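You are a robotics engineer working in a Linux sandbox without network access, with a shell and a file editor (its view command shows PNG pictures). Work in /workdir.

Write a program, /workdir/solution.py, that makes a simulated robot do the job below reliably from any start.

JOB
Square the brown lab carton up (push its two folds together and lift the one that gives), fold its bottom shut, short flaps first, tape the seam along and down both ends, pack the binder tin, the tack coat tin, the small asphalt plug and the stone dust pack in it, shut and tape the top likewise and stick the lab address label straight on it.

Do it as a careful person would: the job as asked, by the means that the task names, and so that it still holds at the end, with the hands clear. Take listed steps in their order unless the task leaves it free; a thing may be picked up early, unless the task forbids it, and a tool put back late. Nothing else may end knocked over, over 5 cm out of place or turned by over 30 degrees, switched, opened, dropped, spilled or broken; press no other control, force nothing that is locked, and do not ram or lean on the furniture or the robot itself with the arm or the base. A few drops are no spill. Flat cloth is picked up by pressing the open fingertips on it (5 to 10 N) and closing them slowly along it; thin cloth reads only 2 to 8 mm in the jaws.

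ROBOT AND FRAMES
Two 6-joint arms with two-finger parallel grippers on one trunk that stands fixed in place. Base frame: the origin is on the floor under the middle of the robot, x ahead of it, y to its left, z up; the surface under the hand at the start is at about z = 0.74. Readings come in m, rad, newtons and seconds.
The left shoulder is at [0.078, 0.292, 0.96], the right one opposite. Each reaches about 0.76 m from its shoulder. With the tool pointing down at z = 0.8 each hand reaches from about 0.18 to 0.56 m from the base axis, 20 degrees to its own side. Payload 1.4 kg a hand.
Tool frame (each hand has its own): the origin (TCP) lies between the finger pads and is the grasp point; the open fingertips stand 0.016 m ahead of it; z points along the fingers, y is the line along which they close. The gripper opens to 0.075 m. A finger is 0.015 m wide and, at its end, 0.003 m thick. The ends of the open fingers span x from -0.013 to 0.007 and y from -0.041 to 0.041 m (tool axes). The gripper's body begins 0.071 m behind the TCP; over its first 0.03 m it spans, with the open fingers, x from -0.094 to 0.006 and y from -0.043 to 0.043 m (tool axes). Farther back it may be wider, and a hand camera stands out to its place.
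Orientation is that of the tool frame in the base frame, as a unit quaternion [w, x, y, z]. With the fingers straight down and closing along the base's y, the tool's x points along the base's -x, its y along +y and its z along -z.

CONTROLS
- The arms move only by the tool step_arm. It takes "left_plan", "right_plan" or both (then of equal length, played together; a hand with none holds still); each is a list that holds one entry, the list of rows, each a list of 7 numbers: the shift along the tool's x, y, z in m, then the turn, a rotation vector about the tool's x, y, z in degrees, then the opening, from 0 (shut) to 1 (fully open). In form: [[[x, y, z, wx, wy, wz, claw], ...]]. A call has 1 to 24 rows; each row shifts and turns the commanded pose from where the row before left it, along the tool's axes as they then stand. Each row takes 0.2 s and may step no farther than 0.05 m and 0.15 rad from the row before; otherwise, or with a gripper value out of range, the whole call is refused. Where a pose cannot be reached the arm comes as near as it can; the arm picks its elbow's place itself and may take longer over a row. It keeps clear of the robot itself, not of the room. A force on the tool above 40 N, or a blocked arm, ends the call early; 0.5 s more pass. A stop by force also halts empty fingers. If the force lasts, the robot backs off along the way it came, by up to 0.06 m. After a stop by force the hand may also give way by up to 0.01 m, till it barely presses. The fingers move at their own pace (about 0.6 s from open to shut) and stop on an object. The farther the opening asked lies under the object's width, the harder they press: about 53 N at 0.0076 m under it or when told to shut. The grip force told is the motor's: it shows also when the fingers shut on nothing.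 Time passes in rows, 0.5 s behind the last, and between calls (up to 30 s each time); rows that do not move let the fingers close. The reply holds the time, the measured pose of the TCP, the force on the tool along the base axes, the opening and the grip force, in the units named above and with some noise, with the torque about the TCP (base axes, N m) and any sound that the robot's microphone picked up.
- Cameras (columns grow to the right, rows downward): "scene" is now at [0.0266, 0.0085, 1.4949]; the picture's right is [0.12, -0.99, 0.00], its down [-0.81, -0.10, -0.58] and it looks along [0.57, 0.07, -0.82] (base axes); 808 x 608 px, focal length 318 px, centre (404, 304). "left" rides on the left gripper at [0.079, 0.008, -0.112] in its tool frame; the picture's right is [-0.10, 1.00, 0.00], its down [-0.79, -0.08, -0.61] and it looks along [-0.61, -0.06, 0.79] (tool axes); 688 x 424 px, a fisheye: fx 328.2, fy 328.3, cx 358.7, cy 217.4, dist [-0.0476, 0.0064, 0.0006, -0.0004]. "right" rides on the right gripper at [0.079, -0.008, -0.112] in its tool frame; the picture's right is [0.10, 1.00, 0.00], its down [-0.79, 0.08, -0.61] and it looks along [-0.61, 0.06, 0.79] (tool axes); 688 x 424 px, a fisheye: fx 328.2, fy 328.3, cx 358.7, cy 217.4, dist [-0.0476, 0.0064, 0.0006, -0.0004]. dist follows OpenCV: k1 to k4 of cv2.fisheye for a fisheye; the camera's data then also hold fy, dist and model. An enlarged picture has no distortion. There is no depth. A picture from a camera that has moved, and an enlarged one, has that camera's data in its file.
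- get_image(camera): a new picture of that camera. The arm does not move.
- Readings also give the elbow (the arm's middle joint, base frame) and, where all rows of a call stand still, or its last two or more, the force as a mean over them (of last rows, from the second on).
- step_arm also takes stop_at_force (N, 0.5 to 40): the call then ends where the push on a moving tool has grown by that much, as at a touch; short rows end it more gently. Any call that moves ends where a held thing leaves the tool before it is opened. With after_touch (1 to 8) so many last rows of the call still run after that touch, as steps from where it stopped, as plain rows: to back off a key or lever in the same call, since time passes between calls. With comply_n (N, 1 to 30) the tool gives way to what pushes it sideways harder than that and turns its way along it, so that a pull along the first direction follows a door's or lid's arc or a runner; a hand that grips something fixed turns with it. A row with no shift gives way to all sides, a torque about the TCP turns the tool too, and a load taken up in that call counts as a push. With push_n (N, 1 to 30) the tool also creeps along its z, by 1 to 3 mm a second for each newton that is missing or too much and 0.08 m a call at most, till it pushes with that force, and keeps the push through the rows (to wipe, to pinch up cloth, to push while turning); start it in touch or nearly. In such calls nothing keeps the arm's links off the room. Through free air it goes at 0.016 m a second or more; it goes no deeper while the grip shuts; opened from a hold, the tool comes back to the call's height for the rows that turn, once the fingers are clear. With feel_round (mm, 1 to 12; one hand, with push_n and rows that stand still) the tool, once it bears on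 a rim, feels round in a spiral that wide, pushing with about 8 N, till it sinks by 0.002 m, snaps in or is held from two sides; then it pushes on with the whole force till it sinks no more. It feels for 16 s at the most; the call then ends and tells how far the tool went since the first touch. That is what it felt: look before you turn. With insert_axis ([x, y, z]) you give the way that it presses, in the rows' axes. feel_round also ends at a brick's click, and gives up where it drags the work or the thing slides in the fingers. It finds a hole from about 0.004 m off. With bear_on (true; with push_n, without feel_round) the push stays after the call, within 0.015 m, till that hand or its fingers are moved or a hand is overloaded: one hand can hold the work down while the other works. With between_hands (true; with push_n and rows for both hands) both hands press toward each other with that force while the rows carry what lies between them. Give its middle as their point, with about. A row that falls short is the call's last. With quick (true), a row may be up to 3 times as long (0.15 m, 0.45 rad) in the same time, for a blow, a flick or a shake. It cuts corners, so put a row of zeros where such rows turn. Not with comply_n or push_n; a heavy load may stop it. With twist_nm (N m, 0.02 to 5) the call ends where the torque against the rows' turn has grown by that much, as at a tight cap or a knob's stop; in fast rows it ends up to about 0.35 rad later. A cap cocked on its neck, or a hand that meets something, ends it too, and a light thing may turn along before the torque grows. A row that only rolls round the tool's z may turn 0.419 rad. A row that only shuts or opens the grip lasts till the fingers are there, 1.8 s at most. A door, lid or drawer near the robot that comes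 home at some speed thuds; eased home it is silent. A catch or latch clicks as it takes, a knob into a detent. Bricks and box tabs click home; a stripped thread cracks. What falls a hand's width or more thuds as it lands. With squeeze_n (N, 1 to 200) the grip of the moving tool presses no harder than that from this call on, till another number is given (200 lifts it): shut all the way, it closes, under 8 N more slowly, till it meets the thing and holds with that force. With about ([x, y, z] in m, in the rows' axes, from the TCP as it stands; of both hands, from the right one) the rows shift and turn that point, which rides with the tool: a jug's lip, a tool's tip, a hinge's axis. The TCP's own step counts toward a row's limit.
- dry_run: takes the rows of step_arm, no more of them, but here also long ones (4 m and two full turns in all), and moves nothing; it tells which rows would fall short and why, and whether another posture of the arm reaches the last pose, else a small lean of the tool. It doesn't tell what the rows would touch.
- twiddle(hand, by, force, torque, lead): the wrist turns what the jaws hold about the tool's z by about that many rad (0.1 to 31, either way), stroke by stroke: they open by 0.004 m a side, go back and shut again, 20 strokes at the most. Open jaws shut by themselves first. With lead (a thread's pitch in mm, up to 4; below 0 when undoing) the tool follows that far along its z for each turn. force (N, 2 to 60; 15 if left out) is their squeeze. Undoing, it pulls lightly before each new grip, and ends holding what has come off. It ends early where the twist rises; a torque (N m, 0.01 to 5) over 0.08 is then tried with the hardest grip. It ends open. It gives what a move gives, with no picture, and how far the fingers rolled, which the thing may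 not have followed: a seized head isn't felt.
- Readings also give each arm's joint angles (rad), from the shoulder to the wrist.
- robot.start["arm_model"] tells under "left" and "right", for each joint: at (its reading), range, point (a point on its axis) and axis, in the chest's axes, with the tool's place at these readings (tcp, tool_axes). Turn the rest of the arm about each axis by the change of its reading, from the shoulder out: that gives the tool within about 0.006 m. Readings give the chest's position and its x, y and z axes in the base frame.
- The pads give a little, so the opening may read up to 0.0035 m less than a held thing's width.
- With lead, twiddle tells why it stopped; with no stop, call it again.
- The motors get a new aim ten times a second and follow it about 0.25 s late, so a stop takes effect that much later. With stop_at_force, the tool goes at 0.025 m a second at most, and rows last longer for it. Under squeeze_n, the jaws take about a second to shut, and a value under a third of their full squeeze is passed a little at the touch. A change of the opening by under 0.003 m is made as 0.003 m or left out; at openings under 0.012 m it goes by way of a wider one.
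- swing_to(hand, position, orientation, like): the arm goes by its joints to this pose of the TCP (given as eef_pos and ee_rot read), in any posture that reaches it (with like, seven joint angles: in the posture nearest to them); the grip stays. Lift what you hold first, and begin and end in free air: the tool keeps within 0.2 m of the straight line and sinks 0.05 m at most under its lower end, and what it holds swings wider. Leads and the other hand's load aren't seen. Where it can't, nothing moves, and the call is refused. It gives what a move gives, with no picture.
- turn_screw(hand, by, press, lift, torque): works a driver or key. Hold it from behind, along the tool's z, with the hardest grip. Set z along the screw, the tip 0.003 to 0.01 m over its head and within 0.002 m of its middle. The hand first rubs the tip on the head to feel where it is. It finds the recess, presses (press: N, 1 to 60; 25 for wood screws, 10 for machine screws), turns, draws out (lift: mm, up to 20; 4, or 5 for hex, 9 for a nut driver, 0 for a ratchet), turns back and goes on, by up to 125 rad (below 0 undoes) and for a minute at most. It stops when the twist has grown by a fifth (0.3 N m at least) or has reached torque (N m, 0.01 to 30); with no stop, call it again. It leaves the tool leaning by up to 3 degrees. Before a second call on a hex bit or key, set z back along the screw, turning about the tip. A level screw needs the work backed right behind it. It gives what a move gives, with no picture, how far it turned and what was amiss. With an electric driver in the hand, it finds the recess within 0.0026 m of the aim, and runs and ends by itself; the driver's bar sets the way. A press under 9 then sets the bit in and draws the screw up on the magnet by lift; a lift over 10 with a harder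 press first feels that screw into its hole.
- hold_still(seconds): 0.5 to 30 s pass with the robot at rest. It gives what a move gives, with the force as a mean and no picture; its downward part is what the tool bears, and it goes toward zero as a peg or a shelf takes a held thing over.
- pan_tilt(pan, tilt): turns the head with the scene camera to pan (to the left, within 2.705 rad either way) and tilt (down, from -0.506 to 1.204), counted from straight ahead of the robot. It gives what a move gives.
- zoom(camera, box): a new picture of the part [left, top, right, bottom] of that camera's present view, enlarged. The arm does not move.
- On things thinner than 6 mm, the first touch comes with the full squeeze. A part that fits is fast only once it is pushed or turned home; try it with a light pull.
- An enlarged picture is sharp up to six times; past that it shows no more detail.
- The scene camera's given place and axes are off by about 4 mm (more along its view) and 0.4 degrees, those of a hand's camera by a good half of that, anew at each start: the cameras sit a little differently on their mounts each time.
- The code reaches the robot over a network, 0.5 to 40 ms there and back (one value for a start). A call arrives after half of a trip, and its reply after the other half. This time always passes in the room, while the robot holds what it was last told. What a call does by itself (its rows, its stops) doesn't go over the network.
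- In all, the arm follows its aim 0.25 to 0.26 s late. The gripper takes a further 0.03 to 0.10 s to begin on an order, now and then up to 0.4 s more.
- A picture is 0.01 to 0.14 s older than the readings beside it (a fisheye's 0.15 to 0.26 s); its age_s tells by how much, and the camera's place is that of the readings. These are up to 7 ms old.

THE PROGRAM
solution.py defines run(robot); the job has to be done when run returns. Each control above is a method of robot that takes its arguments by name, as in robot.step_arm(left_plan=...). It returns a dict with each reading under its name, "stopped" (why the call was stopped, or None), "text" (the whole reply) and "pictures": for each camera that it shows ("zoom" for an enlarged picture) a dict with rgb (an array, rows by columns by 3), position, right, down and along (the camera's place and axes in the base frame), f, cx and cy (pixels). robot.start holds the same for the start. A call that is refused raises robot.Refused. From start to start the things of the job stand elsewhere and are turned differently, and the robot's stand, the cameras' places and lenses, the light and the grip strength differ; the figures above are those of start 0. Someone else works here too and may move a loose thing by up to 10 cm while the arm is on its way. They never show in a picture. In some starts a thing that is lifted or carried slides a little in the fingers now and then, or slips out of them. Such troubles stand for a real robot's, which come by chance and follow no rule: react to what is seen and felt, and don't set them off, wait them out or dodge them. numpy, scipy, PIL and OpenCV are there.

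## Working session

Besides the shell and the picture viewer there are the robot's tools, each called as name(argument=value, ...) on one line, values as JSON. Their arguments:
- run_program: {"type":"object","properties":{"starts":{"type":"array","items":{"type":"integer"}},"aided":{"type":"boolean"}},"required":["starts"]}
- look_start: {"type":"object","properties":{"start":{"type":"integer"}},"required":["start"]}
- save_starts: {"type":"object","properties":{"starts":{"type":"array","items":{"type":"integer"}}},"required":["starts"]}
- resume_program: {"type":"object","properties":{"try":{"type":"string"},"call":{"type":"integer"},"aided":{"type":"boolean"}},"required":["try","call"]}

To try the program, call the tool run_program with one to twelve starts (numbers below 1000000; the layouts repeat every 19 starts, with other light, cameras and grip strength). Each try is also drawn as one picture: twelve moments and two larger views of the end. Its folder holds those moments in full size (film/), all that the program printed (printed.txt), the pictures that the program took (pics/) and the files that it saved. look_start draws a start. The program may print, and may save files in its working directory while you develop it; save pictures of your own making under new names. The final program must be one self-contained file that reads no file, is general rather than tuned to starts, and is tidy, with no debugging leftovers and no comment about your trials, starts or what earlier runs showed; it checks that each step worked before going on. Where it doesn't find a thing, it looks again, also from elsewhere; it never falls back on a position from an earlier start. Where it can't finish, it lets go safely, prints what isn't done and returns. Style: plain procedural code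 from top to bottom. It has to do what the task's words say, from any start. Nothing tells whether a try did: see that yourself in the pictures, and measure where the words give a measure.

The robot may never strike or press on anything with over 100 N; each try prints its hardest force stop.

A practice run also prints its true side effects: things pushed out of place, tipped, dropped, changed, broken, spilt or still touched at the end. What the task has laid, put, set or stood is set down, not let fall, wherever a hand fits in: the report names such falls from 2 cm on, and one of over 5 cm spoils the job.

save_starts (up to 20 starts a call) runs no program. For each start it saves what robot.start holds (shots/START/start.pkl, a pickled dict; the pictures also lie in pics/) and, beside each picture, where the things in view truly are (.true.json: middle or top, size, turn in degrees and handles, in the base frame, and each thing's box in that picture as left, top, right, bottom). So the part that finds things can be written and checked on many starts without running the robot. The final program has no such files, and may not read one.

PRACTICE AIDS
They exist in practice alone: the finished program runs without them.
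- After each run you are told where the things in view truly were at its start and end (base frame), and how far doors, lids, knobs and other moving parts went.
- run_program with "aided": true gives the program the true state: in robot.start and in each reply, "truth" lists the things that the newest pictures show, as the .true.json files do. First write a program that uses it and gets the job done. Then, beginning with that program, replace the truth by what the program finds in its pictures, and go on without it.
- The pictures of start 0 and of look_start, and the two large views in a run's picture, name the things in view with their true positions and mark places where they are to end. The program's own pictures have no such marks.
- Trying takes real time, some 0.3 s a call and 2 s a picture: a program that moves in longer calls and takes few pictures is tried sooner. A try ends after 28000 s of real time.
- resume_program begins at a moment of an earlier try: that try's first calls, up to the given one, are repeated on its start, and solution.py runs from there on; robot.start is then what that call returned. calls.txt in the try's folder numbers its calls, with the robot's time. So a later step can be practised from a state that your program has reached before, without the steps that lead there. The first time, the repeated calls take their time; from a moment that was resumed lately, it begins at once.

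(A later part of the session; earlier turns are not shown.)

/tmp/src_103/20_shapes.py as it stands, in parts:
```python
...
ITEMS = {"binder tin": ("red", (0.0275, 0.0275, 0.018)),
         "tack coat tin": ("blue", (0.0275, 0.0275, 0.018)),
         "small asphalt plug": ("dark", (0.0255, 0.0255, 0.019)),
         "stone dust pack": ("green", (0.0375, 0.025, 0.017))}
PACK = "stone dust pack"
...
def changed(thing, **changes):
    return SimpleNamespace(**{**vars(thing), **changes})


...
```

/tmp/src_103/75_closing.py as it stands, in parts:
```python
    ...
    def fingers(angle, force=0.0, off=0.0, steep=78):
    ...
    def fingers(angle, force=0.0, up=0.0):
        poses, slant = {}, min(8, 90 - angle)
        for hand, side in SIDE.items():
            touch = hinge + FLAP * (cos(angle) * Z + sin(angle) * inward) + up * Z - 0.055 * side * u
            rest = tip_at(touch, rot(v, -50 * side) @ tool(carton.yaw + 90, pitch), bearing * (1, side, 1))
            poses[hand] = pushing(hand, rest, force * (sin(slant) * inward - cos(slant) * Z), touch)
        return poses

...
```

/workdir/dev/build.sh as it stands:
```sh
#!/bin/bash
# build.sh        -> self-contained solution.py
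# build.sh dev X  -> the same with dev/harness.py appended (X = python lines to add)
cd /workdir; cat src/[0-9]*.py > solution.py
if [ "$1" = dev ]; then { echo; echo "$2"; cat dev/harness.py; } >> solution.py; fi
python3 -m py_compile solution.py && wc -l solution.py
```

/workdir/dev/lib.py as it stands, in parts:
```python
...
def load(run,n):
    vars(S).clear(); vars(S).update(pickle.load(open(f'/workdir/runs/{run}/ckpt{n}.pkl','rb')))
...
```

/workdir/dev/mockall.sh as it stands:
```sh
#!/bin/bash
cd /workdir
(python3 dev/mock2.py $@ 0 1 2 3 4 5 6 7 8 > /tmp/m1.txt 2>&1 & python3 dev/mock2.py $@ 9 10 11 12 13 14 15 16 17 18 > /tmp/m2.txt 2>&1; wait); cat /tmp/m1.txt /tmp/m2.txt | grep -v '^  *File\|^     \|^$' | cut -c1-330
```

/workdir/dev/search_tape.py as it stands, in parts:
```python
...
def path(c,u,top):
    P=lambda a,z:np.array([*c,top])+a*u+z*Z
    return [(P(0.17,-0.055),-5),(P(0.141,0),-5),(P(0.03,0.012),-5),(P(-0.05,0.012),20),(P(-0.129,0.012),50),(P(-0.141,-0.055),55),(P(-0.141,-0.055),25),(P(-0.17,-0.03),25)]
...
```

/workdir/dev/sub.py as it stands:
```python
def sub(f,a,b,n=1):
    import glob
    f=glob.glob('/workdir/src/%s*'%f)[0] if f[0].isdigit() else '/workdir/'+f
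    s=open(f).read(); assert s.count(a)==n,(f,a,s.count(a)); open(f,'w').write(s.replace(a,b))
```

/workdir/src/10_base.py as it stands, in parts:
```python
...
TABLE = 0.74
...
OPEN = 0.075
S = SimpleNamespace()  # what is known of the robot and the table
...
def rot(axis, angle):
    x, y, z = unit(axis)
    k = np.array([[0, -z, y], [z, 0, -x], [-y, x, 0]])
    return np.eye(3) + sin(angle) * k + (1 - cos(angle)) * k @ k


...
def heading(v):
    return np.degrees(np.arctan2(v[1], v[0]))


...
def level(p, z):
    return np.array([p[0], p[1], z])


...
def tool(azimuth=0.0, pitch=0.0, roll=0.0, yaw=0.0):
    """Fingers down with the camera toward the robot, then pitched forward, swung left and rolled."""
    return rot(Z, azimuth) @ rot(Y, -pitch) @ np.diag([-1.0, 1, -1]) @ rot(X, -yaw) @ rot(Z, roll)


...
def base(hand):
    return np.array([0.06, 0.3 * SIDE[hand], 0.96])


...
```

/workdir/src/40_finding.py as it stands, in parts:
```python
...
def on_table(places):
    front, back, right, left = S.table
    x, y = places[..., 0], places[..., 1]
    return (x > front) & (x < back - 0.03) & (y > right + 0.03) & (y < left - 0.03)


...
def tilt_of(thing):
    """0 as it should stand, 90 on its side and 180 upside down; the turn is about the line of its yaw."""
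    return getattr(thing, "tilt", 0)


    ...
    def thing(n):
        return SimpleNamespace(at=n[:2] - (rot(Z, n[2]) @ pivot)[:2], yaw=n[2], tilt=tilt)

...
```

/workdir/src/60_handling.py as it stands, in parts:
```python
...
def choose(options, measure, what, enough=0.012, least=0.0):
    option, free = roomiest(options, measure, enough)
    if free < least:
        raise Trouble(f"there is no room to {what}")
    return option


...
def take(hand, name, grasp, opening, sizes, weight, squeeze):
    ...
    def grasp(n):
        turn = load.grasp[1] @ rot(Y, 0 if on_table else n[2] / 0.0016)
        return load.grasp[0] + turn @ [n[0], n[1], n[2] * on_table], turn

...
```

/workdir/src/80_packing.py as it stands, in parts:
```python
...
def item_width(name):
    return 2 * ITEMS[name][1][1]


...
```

```bash
cd /workdir; cat > /tmp/e5.py <<'EOF'
import sys; sys.path.insert(0,'/workdir/dev')
from sub import sub
sub('80','''    """Ways to grip a thing by its sides, the plainest first unless it keeps failing. A box turns into line with the fingers."""
    radial = heading(item.at - base(hand)[:2])
    along = (item.yaw - radial + 90) % 180 - 90
    offs = along + np.array([0, -180 * np.sign(along), 12, -12]) if name == PACK else (0, 30, -30, 60, -60, 90, -90)
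''','''    """Ways to grip a thing by its sides, the plainest first unless it keeps failing. Flat sides turn into line with the fingers."""
    radial, flat = heading(item.at - base(hand)[:2]), name == PACK or tilt_of(item) == 90
    along = (item.yaw - radial + 90) % 180 - 90
    offs = along + np.array([0, -180 * np.sign(along), 12, -12]) if flat else (0, 30, -30, 60, -60, 90, -90)
''')
sub('80','''    middle = load.grasp[1].T @ (level(load.thing.at, TABLE + radius) - load.grasp[0])
''','''    middle = load.grasp[1].T @ (level(load.thing.at, TABLE + radius) - load.grasp[0])
    top = load.grasp[1].T @ rot(Z, load.thing.yaw) @ rot(X, tilt_of(load.thing)) @ Z
''')
sub('80','''               if all(on_table(spot + np.array([[-0.08, -0.08], [0.08, 0.08]])))]''','''               if all(on_table(spot + [[-0.08], [0.08]])) and (tool(0, slant, roll) @ top)[2] > -0.7]''')
sub('80','''    target = choose((SimpleNamespace(at=spot, yaw=item.yaw + heading(spot - base(hand)[:2]) - swing + turn)''','''    target = choose((changed(item, at=spot, yaw=item.yaw + heading(spot - base(hand)[:2]) - swing + turn)''')
sub('80','''    """After a mishap the thing may lie on its side, which its width in the fingers tells."""
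    take(hand, name, grasp, OPEN, [item_width(name)] + [2 * ITEMS[name][1][2]] * (S.failures > 0), 1.2, 18)''','''    """After a mishap the thing may lie on its side, which its width in the fingers tells."""
    tipped = S.failures or tilt_of(S.things[name]) == 90
    take(hand, name, grasp, OPEN, 2 * np.array(ITEMS[name][1][1:3 if tipped else 2]), 1.2, 18)''')
EOF
python3 /tmp/e5.py; dev/build.sh dev "$(cat /tmp/tiptest.py)"
```

```text
2565 solution.py
```

run_program(starts=[237,230,231], aided=true)

```text
start 237: the program ran to its end; ended at 363 s after 283 calls; force stops 0; side effects: none; picture: runs/109_start237/film.png
truly, at the start (base frame, m): binder tin middle [0.692, 0.063, 0.758], turned -178.0 degrees; brown lab carton inside top [0.415, 0.135, 0.828], turned -90.0 degrees; tack coat tin middle [0.658, -0.103, 0.758], turned 163.0 degrees; small asphalt plug middle [0.718, -0.337, 0.759], turned -10.0 degrees; stone dust pack middle [0.635, 0.306, 0.757], turned -151.0 degrees; lab address label middle [0.455, 0.38, 0.815], turned -90.0 degrees; brown lab carton left bottom flap middle [0.37, 0.175, 0.749], turned to 0.0 degrees (shut 90.0, open 0.0); brown lab carton front bottom flap middle [0.366, 0.135, 0.742], turned to 0.0 degrees (shut 90.0, open 0.0); brown lab carton left wall middle [0.46, 0.175, 0.749], turned to 2.0 degrees (shut 90.0, open 0.0); label feeder middle [0.481, 0.38, 0.777], turned -90.0 degrees; red tape gun middle [0.466, -0.271, 0.769], turned 10.0 degrees; brown lab carton left top flap middle [0.55, 0.175, 0.749], turned to 0.0 degrees (shut 90.0, open 0.0); brown lab carton front top flap middle [0.554, 0.135, 0.742], turned to 0.0 degrees (shut 90.0, open 0.0); brown lab carton back bottom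 flap middle [0.366, -0.035, 0.752], turned to 0.0 degrees (shut 90.0, open 0.0); brown lab carton back wall middle [0.46, -0.035, 0.752], turned to 178.0 degrees (shut 90.0, open 0.0); brown lab carton right bottom flap middle [0.37, -0.075, 0.745], turned to -0.0 degrees (shut 90.0, open 0.0)
truly, at the end (base frame, m): binder tin middle [0.31, 0.349, 0.758], turned -99.0 degrees; brown lab carton inside top [0.415, 0.135, 0.828], turned -90.0 degrees; tack coat tin middle [0.658, -0.103, 0.758], turned 163.0 degrees; small asphalt plug middle [0.507, -0.37, 0.765], turned -131.0 degrees; stone dust pack middle [0.382, 0.572, 0.777], turned 97.0 degrees; lab address label middle [0.455, 0.38, 0.815], turned -90.0 degrees; label feeder middle [0.481, 0.38, 0.777], turned -90.0 degrees
truly, parts that move: brown lab carton left bottom flap turns from 90 (shut) to 0 (open) degrees: 0 at the start, 0 to 0 on the way, 0 at the end; brown lab carton front bottom flap turns from 90 (shut) to 0 (open) degrees: 0 at the start, 0 to 0 on the way, 0 at the end; brown lab carton left wall turns from 90 (shut) to 0 (open) degrees: 2 at the start, 2 to 2 on the way, 2 at the end; brown lab carton left top flap turns from 90 (shut) to 0 (open) degrees: 0 at the start, 0 to 0 on the way, 0 at the end; brown lab carton front top flap turns from 90 (shut) to 0 (open) degrees: 0 at the start, 0 to 0 on the way, 0 at the end; brown lab carton back bottom flap turns from 90 (shut) to 0 (open) degrees: 0 at the start, 0 to 0 on the way, 0 at the end; brown lab carton back wall turns from 90 (shut) to 0 (open) degrees: 178 at the start, 178 to 178 on the way, 178 at the end; brown lab carton right bottom flap turns from 90 (shut) to 0 (open) degrees: -0 at the start, -0 to -0 on the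 way, -0 at the end
FAILED move_it 2

start 230: the program ran to its end; ended at 419 s after 310 calls; force stops 0; side effects: none; picture: runs/109_start230/film.png
truly, at the start (base frame, m): binder tin middle [0.487, 0.138, 0.758], turned 17.0 degrees; brown lab carton inside top [0.265, 0.185, 0.828], turned -90.0 degrees; tack coat tin middle [0.569, -0.209, 0.758], turned -170.0 degrees; small asphalt plug middle [0.502, 0.033, 0.759], turned -97.0 degrees; stone dust pack middle [0.525, 0.234, 0.757], turned -141.0 degrees; lab address label middle [0.305, 0.43, 0.815], turned -90.0 degrees; label feeder middle [0.331, 0.43, 0.777], turned -90.0 degrees; brown lab carton left top flap middle [0.4, 0.225, 0.749], turned to 0.0 degrees (shut 90.0, open 0.0); brown lab carton left wall middle [0.31, 0.225, 0.749], turned to 2.0 degrees (shut 90.0, open 0.0); brown lab carton front top flap middle [0.404, 0.185, 0.742], turned to 0.0 degrees (shut 90.0, open 0.0); brown lab carton left bottom flap middle [0.22, 0.225, 0.749], turned to 0.0 degrees (shut 90.0, open 0.0); red tape gun middle [0.316, -0.221, 0.769], turned 10.0 degrees; brown lab carton front bottom flap middle [0.216, 0.185, 0.742], turned to 0.0 degrees (shut 90.0, open 0.0); brown lab carton back wall middle [0.31, 0.015, 0.752], turned to 178.0 degrees (shut 90.0, open 0.0); brown lab carton back top flap middle [0.404, 0.015, 0.752], turned to 0.0 degrees (shut 90.0, open 0.0); brown lab carton back bottom flap middle [0.216, 0.015, 0.752], turned to 0.0 degrees (shut 90.0, open 0.0)
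truly, at the end (base frame, m): binder tin middle [0.51, 0.528, 0.758], turned 61.0 degrees; brown lab carton inside top [0.265, 0.185, 0.828], turned -90.0 degrees; tack coat tin middle [0.569, -0.209, 0.758], turned -170.0 degrees; small asphalt plug middle [0.519, 0.41, 0.765], turned -76.0 degrees; stone dust pack middle [0.285, 0.584, 0.777], turned -76.0 degrees; lab address label middle [0.305, 0.43, 0.815], turned -90.0 degrees; label feeder middle [0.331, 0.43, 0.777], turned -90.0 degrees; brown lab carton left bottom flap middle [0.22, 0.225, 0.749], turned to 0.0 degrees (shut 90.0, open 0.0); brown lab carton left wall middle [0.31, 0.225, 0.749], turned to 2.0 degrees (shut 90.0, open 0.0); red tape gun middle [0.316, -0.221, 0.769], turned 10.0 degrees
truly, parts that move: brown lab carton left top flap turns from 90 (shut) to 0 (open) degrees: 0 at the start, 0 to 0 on the way, 0 at the end; brown lab carton left wall turns from 90 (shut) to 0 (open) degrees: 2 at the start, 2 to 2 on the way, 2 at the end; brown lab carton front top flap turns from 90 (shut) to 0 (open) degrees: 0 at the start, 0 to 0 on the way, 0 at the end; brown lab carton left bottom flap turns from 90 (shut) to 0 (open) degrees: 0 at the start, 0 to 0 on the way, 0 at the end; brown lab carton front bottom flap turns from 90 (shut) to 0 (open) degrees: 0 at the start, 0 to 0 on the way, 0 at the end; brown lab carton back wall turns from 90 (shut) to 0 (open) degrees: 178 at the start, 178 to 178 on the way, 178 at the end; brown lab carton back top flap turns from 90 (shut) to 0 (open) degrees: 0 at the start, 0 to 0 on the way, 0 at the end; brown lab carton back bottom flap turns from 90 (shut) to 0 (open) degrees: 0 at the start, 0 to 0 on the way, 0 at the end
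FAILED move_it 2

start 231: the program ran to its end; ended at 378 s after 283 calls; force stops 0; side effects: none; picture: runs/109_start231/film.png
truly, at the start (base frame, m): brown lab carton middle [0.315, 0.061, 0.742], turned -87.0 degrees; binder tin middle [0.54, 0.124, 0.758], turned 32.0 degrees; brown lab carton inside top [0.27, 0.059, 0.828], turned -87.0 degrees; tack coat tin middle [0.613, -0.465, 0.758], turned 55.0 degrees; small asphalt plug middle [0.649, -0.342, 0.759], turned 49.0 degrees; stone dust pack middle [0.528, 0.357, 0.757], turned -125.0 degrees; lab address label middle [0.306, 0.287, 0.815], turned -82.0 degrees; label feeder middle [0.331, 0.291, 0.777], turned -82.0 degrees; brown lab carton left wall middle [0.313, 0.101, 0.749], turned to 2.0 degrees (shut 90.0, open 0.0); brown lab carton left top flap middle [0.403, 0.106, 0.749], turned to 0.0 degrees (shut 90.0, open 0.0); brown lab carton front top flap middle [0.409, 0.066, 0.742], turned to 0.0 degrees (shut 90.0, open 0.0); brown lab carton left bottom flap middle [0.223, 0.097, 0.749], turned to 0.0 degrees (shut 90.0, open 0.0); red tape gun middle [0.322, -0.344, 0.769], turned 6.0 degrees; brown lab carton front bottom flap middle [0.221, 0.056, 0.742], turned to 0.0 degrees (shut 90.0, open 0.0); brown lab carton back wall middle [0.324, -0.108, 0.752], turned to 178.0 degrees (shut 90.0, open 0.0); brown lab carton back top flap middle [0.417, -0.104, 0.752], turned to 0.0 degrees (shut 90.0, open 0.0)
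truly, at the end (base frame, m): binder tin middle [0.553, 0.23, 0.758], turned 150.0 degrees; brown lab carton inside top [0.27, 0.059, 0.828], turned -87.0 degrees; tack coat tin middle [0.613, -0.465, 0.758], turned 55.0 degrees; small asphalt plug middle [0.502, -0.317, 0.766], turned 89.0 degrees; stone dust pack middle [0.339, 0.441, 0.777], turned -74.0 degrees; lab address label middle [0.306, 0.287, 0.815], turned -82.0 degrees; red tape gun middle [0.322, -0.344, 0.769], turned 6.0 degrees; label feeder middle [0.331, 0.291, 0.777], turned -82.0 degrees
truly, parts that move: brown lab carton left wall turns from 90 (shut) to 0 (open) degrees: 2 at the start, 2 to 2 on the way, 2 at the end; brown lab carton left top flap turns from 90 (shut) to 0 (open) degrees: 0 at the start, 0 to 0 on the way, 0 at the end; brown lab carton front top flap turns from 90 (shut) to 0 (open) degrees: 0 at the start, 0 to 0 on the way, 0 at the end; brown lab carton left bottom flap turns from 90 (shut) to 0 (open) degrees: 0 at the start, 0 to 0 on the way, 0 at the end; brown lab carton front bottom flap turns from 90 (shut) to 0 (open) degrees: 0 at the start, 0 to 0 on the way, 0 at the end; brown lab carton back wall turns from 90 (shut) to 0 (open) degrees: 178 at the start, 178 to 178 on the way, 178 at the end; brown lab carton back top flap turns from 90 (shut) to 0 (open) degrees: 0 at the start, 0 to 0 on the way, 0 at the end; brown lab carton right top flap turns from 90 (shut) to 0 (open) degrees: -0 at the start, -0 to -0 on the way, -0 at the end
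FAILED move_it 2
```

```bash
cd /workdir; for s in 237 230 231; do echo "#### $s"; sed -n '/step 55/,$p' runs/109_start$s/log.txt | grep -v "== step" | sed "s/'size'.*'yaw'/'yaw'/; s/| None.*//; s/, 'foot_top.*//" | grep -v "None share" | cut -c1-170 | head -45; done
```

```text
#### 237
117 124   seen scene binder tin err [-0.7 -0.5]  share 0.93 vis 1.00
120 132   seen left binder tin err [-1.5  3. ]  share 0.87 vis 1.00
131 146 tipping binder tin left [0.366 0.557]
140 165   now {'name': 'binder tin', 'centre': [0.375, 0.569, 0.768], 'yaw': 11.0, 'tilt': 90
150 172   seen left binder tin err [-1.8 12.2]  share 0.66 vis 0.75
150 172   now {'name': 'binder tin', 'centre': [0.375, 0.569, 0.768], 'yaw': 11.0, 'tilt': 90
150 172   choose put the binder tin down (0.30 0.41 42) 12
153 177 move_it: the binder tin is no longer where it was
157 180   seen scene binder tin err [ 0.3 -0.2]  share 0.60 vis 1.00
158 180   seen scene binder tin err [ 0.3 -0.2]  share 0.61 vis 1.00
158 180   now {'name': 'binder tin', 'centre': [0.375, 0.569, 0.768], 'yaw': 11.0, 'tilt': 90
158 180   choose put the binder tin down (0.30 0.35 100) 12
161 187   seen left binder tin err [ 0.3 -8. ]  share 0.68 vis 1.00
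167 199   choose stand the binder tin up [(0.38 0.57 130) 90] 22
170 204     stand_ 2038  l tip [0.39  0.577 0.775] off [-1. -0.  1.] F [-2. -2.  3.] w 0.036 bin [0.379 0.572 0.786] y-126.0 t39 | [0.45  0.049 0.749] -90.1 wall 2 bot 0,
172 206     stand_ 2038  l tip [0.391 0.577 0.76 ] off [ 0. -0.  2.] F [-1. -2.  1.] w 0.036 bin [0.379 0.573 0.771] y-125.0 t39 | [0.45  0.049 0.749] -90.1 wall 2 bot 0,
174 207     stand_ 2038  l tip [0.392 0.579 0.762] off [1. 1. 3.] F [-1. -3. -4.] w 0.036 bin [0.381 0.573 0.771] y-125.0 t39 | [0.45  0.049 0.749] -90.1 wall 2 bot 0,-,-
176 208     stand_ 2038  l tip [0.392 0.579 0.761] off [1. 1. 3.] F [-1. -0.  1.] w 0.046 bin [0.378 0.571 0.77 ] y-126.0 t32 | [0.45  0.049 0.749] -90.1 wall 2 bot 0,-,-
178 212     stand_ 2040  l tip [0.35  0.544 0.802] off [ 0.  1. -2.] F [ 1.  1. -2.] w 0.046 | [0.45  0.049 0.749] -90.1 wall 2 bot 0,-,-,0 top 0,-,-,- 
178 212 move_it: the binder tin lay on its side and has been stood up
182 216   seen scene binder tin err [ 0.4 -0.8]  share 0.86 vis 1.00
183 216   seen scene binder tin err [ 0.4 -0.8]  share 0.87 vis 1.00
184 216   seen scene binder tin err [ 0.3 -0.7]  share 0.87 vis 1.00
184 216   now {'name': 'binder tin', 'centre': [0.374, 0.558, 0.758], 'yaw': -130.0, 'tilt': 0
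184 216   choose put the binder tin down (0.30 0.35 31) 12
187 224   seen left binder tin err [-2.9  1.1]  share 0.89 vis 1.00
203 247   now {'name': 'binder tin', 'centre': [0.31, 0.349, 0.758], 'yaw': -99.0, 'tilt': 0
205 247   seen scene stone dust pack err [-0.3 -1.1] 0.0 share 0.88 vis 1.00
208 253   seen left stone dust pack err [-1.9  1.2] 0.7 share 0.88 vis 1.00
217 265 tipping stone dust pack left [0.366 0.557]
226 284   now {'name': 'stone dust pack', 'centre': [0.382, 0.572, 0.777], 'yaw': 97.0, 'tilt': 90
228 284   seen scene stone dust pack err [12.3 17.4] -48.0 share 0.72 vis 1.00
229 284   seen scene stone dust pack err [12.3 16.6] -47.6 share 0.90 vis 1.00
229 284   now {'name': 'stone dust pack', 'centre': [0.382, 0.572, 0.777], 'yaw': 97.0, 'tilt': 90
229 284   choose put the stone dust pack down (0.30 0.47 43) 12
232 289   seen left stone dust pack err [ 8.2 10.6] -89.0 share 0.77 vis 1.00
232 289 move_it: the stone dust pack is no longer where it was
236 292   seen scene stone dust pack err [12. 16.] -47.6 share 0.79 vis 1.00
236 292   now {'name': 'stone dust pack', 'centre': [0.382, 0.572, 0.777], 'yaw': 97.0, 'tilt': 90
236 292   choose put the stone dust pack down (0.30 0.47 43) 12
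239 298   seen left stone dust pack err [ 6.8 10. ] -86.6 share 0.88 vis 1.00
239 298 move_it: the stone dust pack is no longer where it was
243 302   seen scene stone dust pack err [11.2 15.9] -48.8 share 0.79 vis 1.00
243 302   now {'name': 'stone dust pack', 'centre': [0.382, 0.572, 0.777], 'yaw': 97.0, 'tilt': 90
243 302   choose put the stone dust pack down (0.30 0.47 42) 12
#### 230
123 138   seen scene binder tin err [ 0.3 -0.4]  share 0.91 vis 1.00
126 144   seen left binder tin err [ 1.9 -1.1]  share 0.92 vis 1.00
132 154 tipping binder tin left [0.235 0.603]
141 172   now {'name': 'binder tin', 'centre': [0.246, 0.615, 0.768], 'yaw': 152.0, 'tilt': 90
169 215 move_it: the binder tin was not found
173 219   seen scene binder tin err [0.3 0. ]  share 0.78 vis 0.90
174 219   seen scene binder tin err [1.  0.4]  share 0.80 vis 0.84
174 219   now {'name': 'binder tin', 'centre': [0.246, 0.615, 0.768], 'yaw': 152.0, 'tilt': 90
174 219   choose put the binder tin down (0.50 0.53 120) 8
177 227   seen left binder tin err [-4.3 -6.3]  share 0.67 vis 1.00
183 239   choose stand the binder tin up [(0.46 0.63 130) 90] 23
186 243     stand_ 2038  l tip [0.468 0.642 0.776] off [ 0. -0.  3.] F [-2. -2.  1.] w 0.036 bin [0.46  0.629 0.792] y81.0 t39 | [0.3   0.1   0.749] -90.2 wall 2 bot 0,-,
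188 244     stand_ 2038  l tip [0.468 0.642 0.774] off [ 1. -0.  3.] F [-1. -1.  1.] w 0.036 bin [0.46  0.629 0.789] y81.0 t39 | [0.3   0.1   0.749] -90.2 wall 2 bot -,-,
190 246     stand_ 2038  l tip [0.469 0.641 0.759] off [ 2. -1.  4.] F [ 2.  2. -2.] w 0.036 bin [0.46  0.63  0.774] y81.0 t39 | [0.3   0.1   0.749] -90.2 wall 2 bot -,-,
192 246     stand_ 2038  l tip [0.467 0.642 0.756] off [-0. -0.  1.] F [-0. -2.  1.] w 0.036 bin [0.459 0.629 0.771] y81.0 t39 | [0.3   0.1   0.749] -90.2 wall 2 bot -,-,
194 248     stand_ 2038  l tip [0.468 0.642 0.758] off [1. 0. 2.] F [ 0. -1.  1.] w 0.046 bin [0.457 0.627 0.77 ] y79.0 t34 | [0.3   0.1   0.749] -90.2 wall 2 bot -,-,-,-
196 252     stand_ 2040  l tip [0.426 0.609 0.798] off [ 0.  1. -2.] F [ 4.  3. -4.] w 0.046 | [0.3   0.1   0.749] -90.2 wall 2 bot 0,-,-,- top 0,-,-,0 
196 252 move_it: the binder tin lay on its side and has been stood up
201 258   seen scene binder tin err [-0.3 -1.7]  share 0.83 vis 1.00
202 258   seen scene binder tin err [-0.5 -1.5]  share 0.83 vis 1.00
203 258   seen scene binder tin err [-0.5 -1.5]  share 0.83 vis 1.00
203 258   now {'name': 'binder tin', 'centre': [0.451, 0.615, 0.758], 'yaw': 73.0, 'tilt': 0
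203 258   choose put the binder tin down (0.50 0.53 -12) 10
206 266   seen left binder tin err [-1.9  2.5]  share 0.94 vis 1.00
222 289   now {'name': 'binder tin', 'centre': [0.51, 0.528, 0.758], 'yaw': 61.0, 'tilt': 0
224 289   seen scene stone dust pack err [-0.9 -1.6] -0.0 share 0.87 vis 1.00
227 295   seen left stone dust pack err [1.3 2.4] -0.2 share 0.88 vis 1.00
234 306 tipping stone dust pack left [0.261 0.587]
243 324   now {'name': 'stone dust pack', 'centre': [0.275, 0.597, 0.777], 'yaw': -125.0, 'tilt': 90
245 324   seen scene stone dust pack err [ 9.4 17.8] 6.9 share 0.69 vis 1.00
246 324   seen scene stone dust pack err [ 9.4 18.5] 6.0 share 0.93 vis 1.00
246 324   now {'name': 'stone dust pack', 'centre': [0.275, 0.597, 0.777], 'yaw': -125.0, 'tilt': 90
246 324   choose put the stone dust pack down (0.50 0.11 -78) 7
249 329   seen left stone dust pack err [ 9.4 23.1] 5.0 share 0.76 vis 1.00
256 342 move_it: the stone dust pack was not gripped
261 348   seen scene stone dust pack err [ 9.9 17.3] -46.5 share 0.79 vis 1.00
262 348   seen scene stone dust pack err [ 9.9 16.5] -46.7 share 0.94 vis 1.00
262 348   now {'name': 'stone dust pack', 'centre': [0.285, 0.584, 0.777], 'yaw': -76.0, 'tilt': 90
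262 348   choose put the stone dust pack down (0.50 0.11 -79) 7
265 355   seen left stone dust pack err [ 6.2 15.8] 15.5 share 0.82 vis 1.00
265 355 move_it: the stone dust pack is no longer where it was
269 358   seen scene stone dust pack err [ 9.2 16.5] -47.7 share 0.92 vis 1.00
269 358   now {'name': 'stone dust pack', 'centre': [0.285, 0.584, 0.777], 'yaw': -76.0, 'tilt': 90
269 358   choose put the stone dust pack down (0.50 0.11 -80) 6
272 365   seen left stone dust pack err [ 3.2 19.5] 20.6 share 0.80 vis 1.00
#### 231
116 128   seen scene binder tin err [ 0.3 -1.6]  share 0.91 vis 1.00
119 134   seen left binder tin err [-1.8  0.2]  share 0.90 vis 1.00
124 144 tipping binder tin left [0.32 0.45]
133 163   now {'name': 'binder tin', 'centre': [0.344, 0.445, 0.768], 'yaw': 118.0, 'tilt': 90
143 170   seen left binder tin err [-3.1 -2.5]  share 0.65 vis 1.00
143 170   now {'name': 'binder tin', 'centre': [0.344, 0.445, 0.768], 'yaw': 118.0, 'tilt': 90
143 170   choose put the binder tin down (0.50 0.23 -36) 11
146 176 move_it: the binder tin is no longer where it was
150 179   seen scene binder tin err [ 1.4 -1.4]  share 0.73 vis 1.00
150 179   now {'name': 'binder tin', 'centre': [0.344, 0.445, 0.768], 'yaw': 118.0, 'tilt': 90
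150 179   choose put the binder tin down (0.55 0.23 84) 9
153 187   seen left binder tin err [-6.9 -6.6]  share 0.65 vis 1.00
159 199   choose stand the binder tin up [(0.42 0.51 120) 90] 16
162 203     stand_ 2038  l tip [0.433 0.517 0.774] off [-0. -1.  1.] F [-2. -1.  2.] w 0.036 bin [0.422 0.511 0.786] y123.0 t40 
164 204     stand_ 2038  l tip [0.434 0.516 0.76 ] off [ 1. -1.  2.] F [1. 0. 1.] w 0.036 bin [0.422 0.512 0.772] y123.0 t40 
166 205     stand_ 2038  l tip [0.435 0.517 0.76 ] off [ 1. -0.  1.] F [ 0. -0.  2.] w 0.036 bin [0.422 0.512 0.771] y123.0 t40 
168 207     stand_ 2038  l tip [0.436 0.518 0.761] off [3. 0. 3.] F [-1. -1.  2.] w 0.046 bin [0.42 0.51 0.77] y124.0 t34 
170 210     stand_ 2040  l tip [0.389 0.491 0.803] off [2. 0. 0.] F [ 1.  2. -2.] w 0.046 
170 210 move_it: the binder tin lay on its side and has been stood up
175 217   seen scene binder tin err [ 0.2 -2.3]  share 0.82 vis 1.00
176 217   seen scene binder tin err [ 0.4 -2.2]  share 0.83 vis 1.00
177 217   seen scene binder tin err [ 0.2 -2.1]  share 0.82 vis 1.00
177 217   now {'name': 'binder tin', 'centre': [0.411, 0.5, 0.758], 'yaw': 128.0, 'tilt': 0
177 217   choose put the binder tin down (0.55 0.23 22) 9
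180 225   seen left binder tin err [-0.8 -0.7]  share 0.99 vis 1.00
196 251   now {'name': 'binder tin', 'centre': [0.553, 0.23, 0.758], 'yaw': 150.0, 'tilt': 0
198 251   seen scene stone dust pack err [-1.  -3.1] -0.5 share 0.88 vis 1.00
201 257   seen left stone dust pack err [-1.3  0.4] 1.1 share 0.90 vis 1.00
207 267 tipping stone dust pack left [0.32 0.45]
216 285   now {'name': 'stone dust pack', 'centre': [0.337, 0.459, 0.777], 'yaw': -151.0, 'tilt': 90
218 285   seen scene stone dust pack err [16.2 16.3] 16.3 share 0.70 vis 1.00
219 285   seen scene stone dust pack err [16.2 17. ] 17.2 share 0.84 vis 1.00
219 285   now {'name': 'stone dust pack', 'centre': [0.337, 0.459, 0.777], 'yaw': -151.0, 'tilt': 90
219 285   choose put the stone dust pack down (0.50 0.35 22) 12
222 289   seen left stone dust pack err [17.8 11. ] 4.8 share 0.76 vis 1.00
230 304 move_it: the stone dust pack was not gripped
235 309   seen scene stone dust pack err [ 9.8 11.9] -42.0 share 0.76 vis 1.00
236 309   seen scene stone dust pack err [ 9.8 11.9] -43.0 share 0.88 vis 1.00
236 309   now {'name': 'stone dust pack', 'centre': [0.339, 0.441, 0.777], 'yaw': -74.0, 'tilt': 90
236 309   choose put the stone dust pack down (0.55 0.35 101) 11
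239 316   seen left stone dust pack err [ 6.8 11.9] -6.1 share 0.88 vis 1.00
239 316 move_it: the stone dust pack is no longer where it was
243 319   seen scene stone dust pack err [10.1 11.9] -42.1 share 0.88 vis 1.00
243 319   now {'name': 'stone dust pack', 'centre': [0.339, 0.441, 0.777], 'yaw': -74.0, 'tilt': 90
243 319   choose put the stone dust pack down (0.55 0.35 102) 12
```

```bash
cd /workdir; dev/build.sh; time dev/mockall.sh -q | tail -40
```

```text
2391 solution.py
    if min(abs(width(hand) - size) for size in sizes) > 0.006:
    if min(abs(width(hand) - size) for size in sizes) > 0.006:
TypeError: unsupported operand type(s) for -: 'list' and 'float'
== 9: t=58 calls=36 pics=23 cpu=1.4 
    if min(abs(width(hand) - size) for size in sizes) > 0.006:
    if min(abs(width(hand) - size) for size in sizes) > 0.006:
TypeError: unsupported operand type(s) for -: 'list' and 'float'
== 10: t=66 calls=37 pics=23 cpu=1.5 
    if min(abs(width(hand) - size) for size in sizes) > 0.006:
    if min(abs(width(hand) - size) for size in sizes) > 0.006:
TypeError: unsupported operand type(s) for -: 'list' and 'float'
== 11: t=58 calls=35 pics=23 cpu=1.3 
    if min(abs(width(hand) - size) for size in sizes) > 0.006:
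    if min(abs(width(hand) - size) for size in sizes) > 0.006:
TypeError: unsupported operand type(s) for -: 'list' and 'float'
== 12: t=61 calls=36 pics=23 cpu=1.4 
    if min(abs(width(hand) - size) for size in sizes) > 0.006:
    if min(abs(width(hand) - size) for size in sizes) > 0.006:
TypeError: unsupported operand type(s) for -: 'list' and 'float'
== 13: t=63 calls=36 pics=23 cpu=1.4 
    if min(abs(width(hand) - size) for size in sizes) > 0.006:
    if min(abs(width(hand) - size) for size in sizes) > 0.006:
TypeError: unsupported operand type(s) for -: 'list' and 'float'
== 14: t=64 calls=36 pics=23 cpu=1.6 
    if min(abs(width(hand) - size) for size in sizes) > 0.006:
    if min(abs(width(hand) - size) for size in sizes) > 0.006:
TypeError: unsupported operand type(s) for -: 'list' and 'float'
== 15: t=55 calls=35 pics=23 cpu=1.4 
    if min(abs(width(hand) - size) for size in sizes) > 0.006:
    if min(abs(width(hand) - size) for size in sizes) > 0.006:
TypeError: unsupported operand type(s) for -: 'list' and 'float'
== 16: t=57 calls=36 pics=23 cpu=1.2 
    if min(abs(width(hand) - size) for size in sizes) > 0.006:
    if min(abs(width(hand) - size) for size in sizes) > 0.006:
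TypeError: unsupported operand type(s) for -: 'list' and 'float'
== 17: t=59 calls=37 pics=23 cpu=1.3 
    if min(abs(width(hand) - size) for size in sizes) > 0.006:
    if min(abs(width(hand) - size) for size in sizes) > 0.006:
TypeError: unsupported operand type(s) for -: 'list' and 'float'
== 18: t=63 calls=37 pics=23 cpu=1.5 
real	0m15.073s
user	0m27.658s
sys	0m0.428s
```

```bash
cd /workdir; grep -n "_take\|def take" dev/mock*.py
```

```text
dev/mock_stubs.py:16:_take=take
dev/mock_stubs.py:17:def take(hand,name,grasp,opening,size,*a):
dev/mock_stubs.py:19:    _take(hand,name,grasp,opening,size,*a)
```

```bash
cd /workdir; sed -n 16,20p dev/mock_stubs.py; sed -i '18s/\bsize\b/size[0]/' dev/mock_stubs.py; sed -n 18p dev/mock_stubs.py; time dev/mockall.sh -q | tail -40
```

```text
_take=take
def take(hand,name,grasp,opening,size,*a):
    S.robot.between=lambda h: size if h==hand else 0.0
    _take(hand,name,grasp,opening,size,*a)
_put=put_down
    S.robot.between=lambda h: size[0] if h==hand else 0.0
   choose put the binder tin down 7 
   choose put the stone dust pack down 6 
== 0: t=1233 calls=522 pics=121 cpu=18.5 
   choose put the stone dust pack down 5 
== 1: t=1203 calls=508 pics=120 cpu=16.3 
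== 2: t=1233 calls=529 pics=120 cpu=15.1 
== 3: t=1194 calls=504 pics=118 cpu=16.8 
== 4: t=1196 calls=504 pics=118 cpu=15.6 
== 5: t=1166 calls=489 pics=115 cpu=16.2 
   choose put the binder tin down 8 
   choose put the stone dust pack down 6 
   choose put the small asphalt plug down 8 
== 6: t=1200 calls=502 pics=118 cpu=19.9 
   choose put the stone dust pack down 7 
== 7: t=1226 calls=516 pics=119 cpu=21.6 
== 8: t=1260 calls=536 pics=122 cpu=17.6 
   choose put the binder tin down 8 
   choose put the stone dust pack down 7 
== 9: t=1193 calls=502 pics=118 cpu=18.7 
== 10: t=1209 calls=516 pics=119 cpu=15.8 
   choose put the stone dust pack down 7 
== 11: t=1189 calls=500 pics=118 cpu=23.0 
== 12: t=1233 calls=526 pics=121 cpu=17.0 
== 13: t=1214 calls=516 pics=119 cpu=14.8 
   choose carry the carton 6 
   choose carry the carton 5 
== 14: t=1237 calls=524 pics=120 cpu=22.8 
   choose put the stone dust pack down 7 
== 15: t=1210 calls=509 pics=120 cpu=23.2 
   choose put the binder tin down 8 
   choose put the stone dust pack down 7 
== 16: t=1190 calls=504 pics=118 cpu=19.6 
   choose put the stone dust pack down 7 
   choose carry the carton 6 
== 17: t=1193 calls=494 pics=116 cpu=19.1 
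== 18: t=1195 calls=504 pics=117 cpu=16.1 
real	3m15.900s
user	5m41.370s
sys	0m8.056s
```

```bash
cd /workdir; dev/build.sh; cp solution.py /tmp/solution_110.py; rm -rf /tmp/src_110; cp -r src /tmp/src_110
```

```text
2391 solution.py
```

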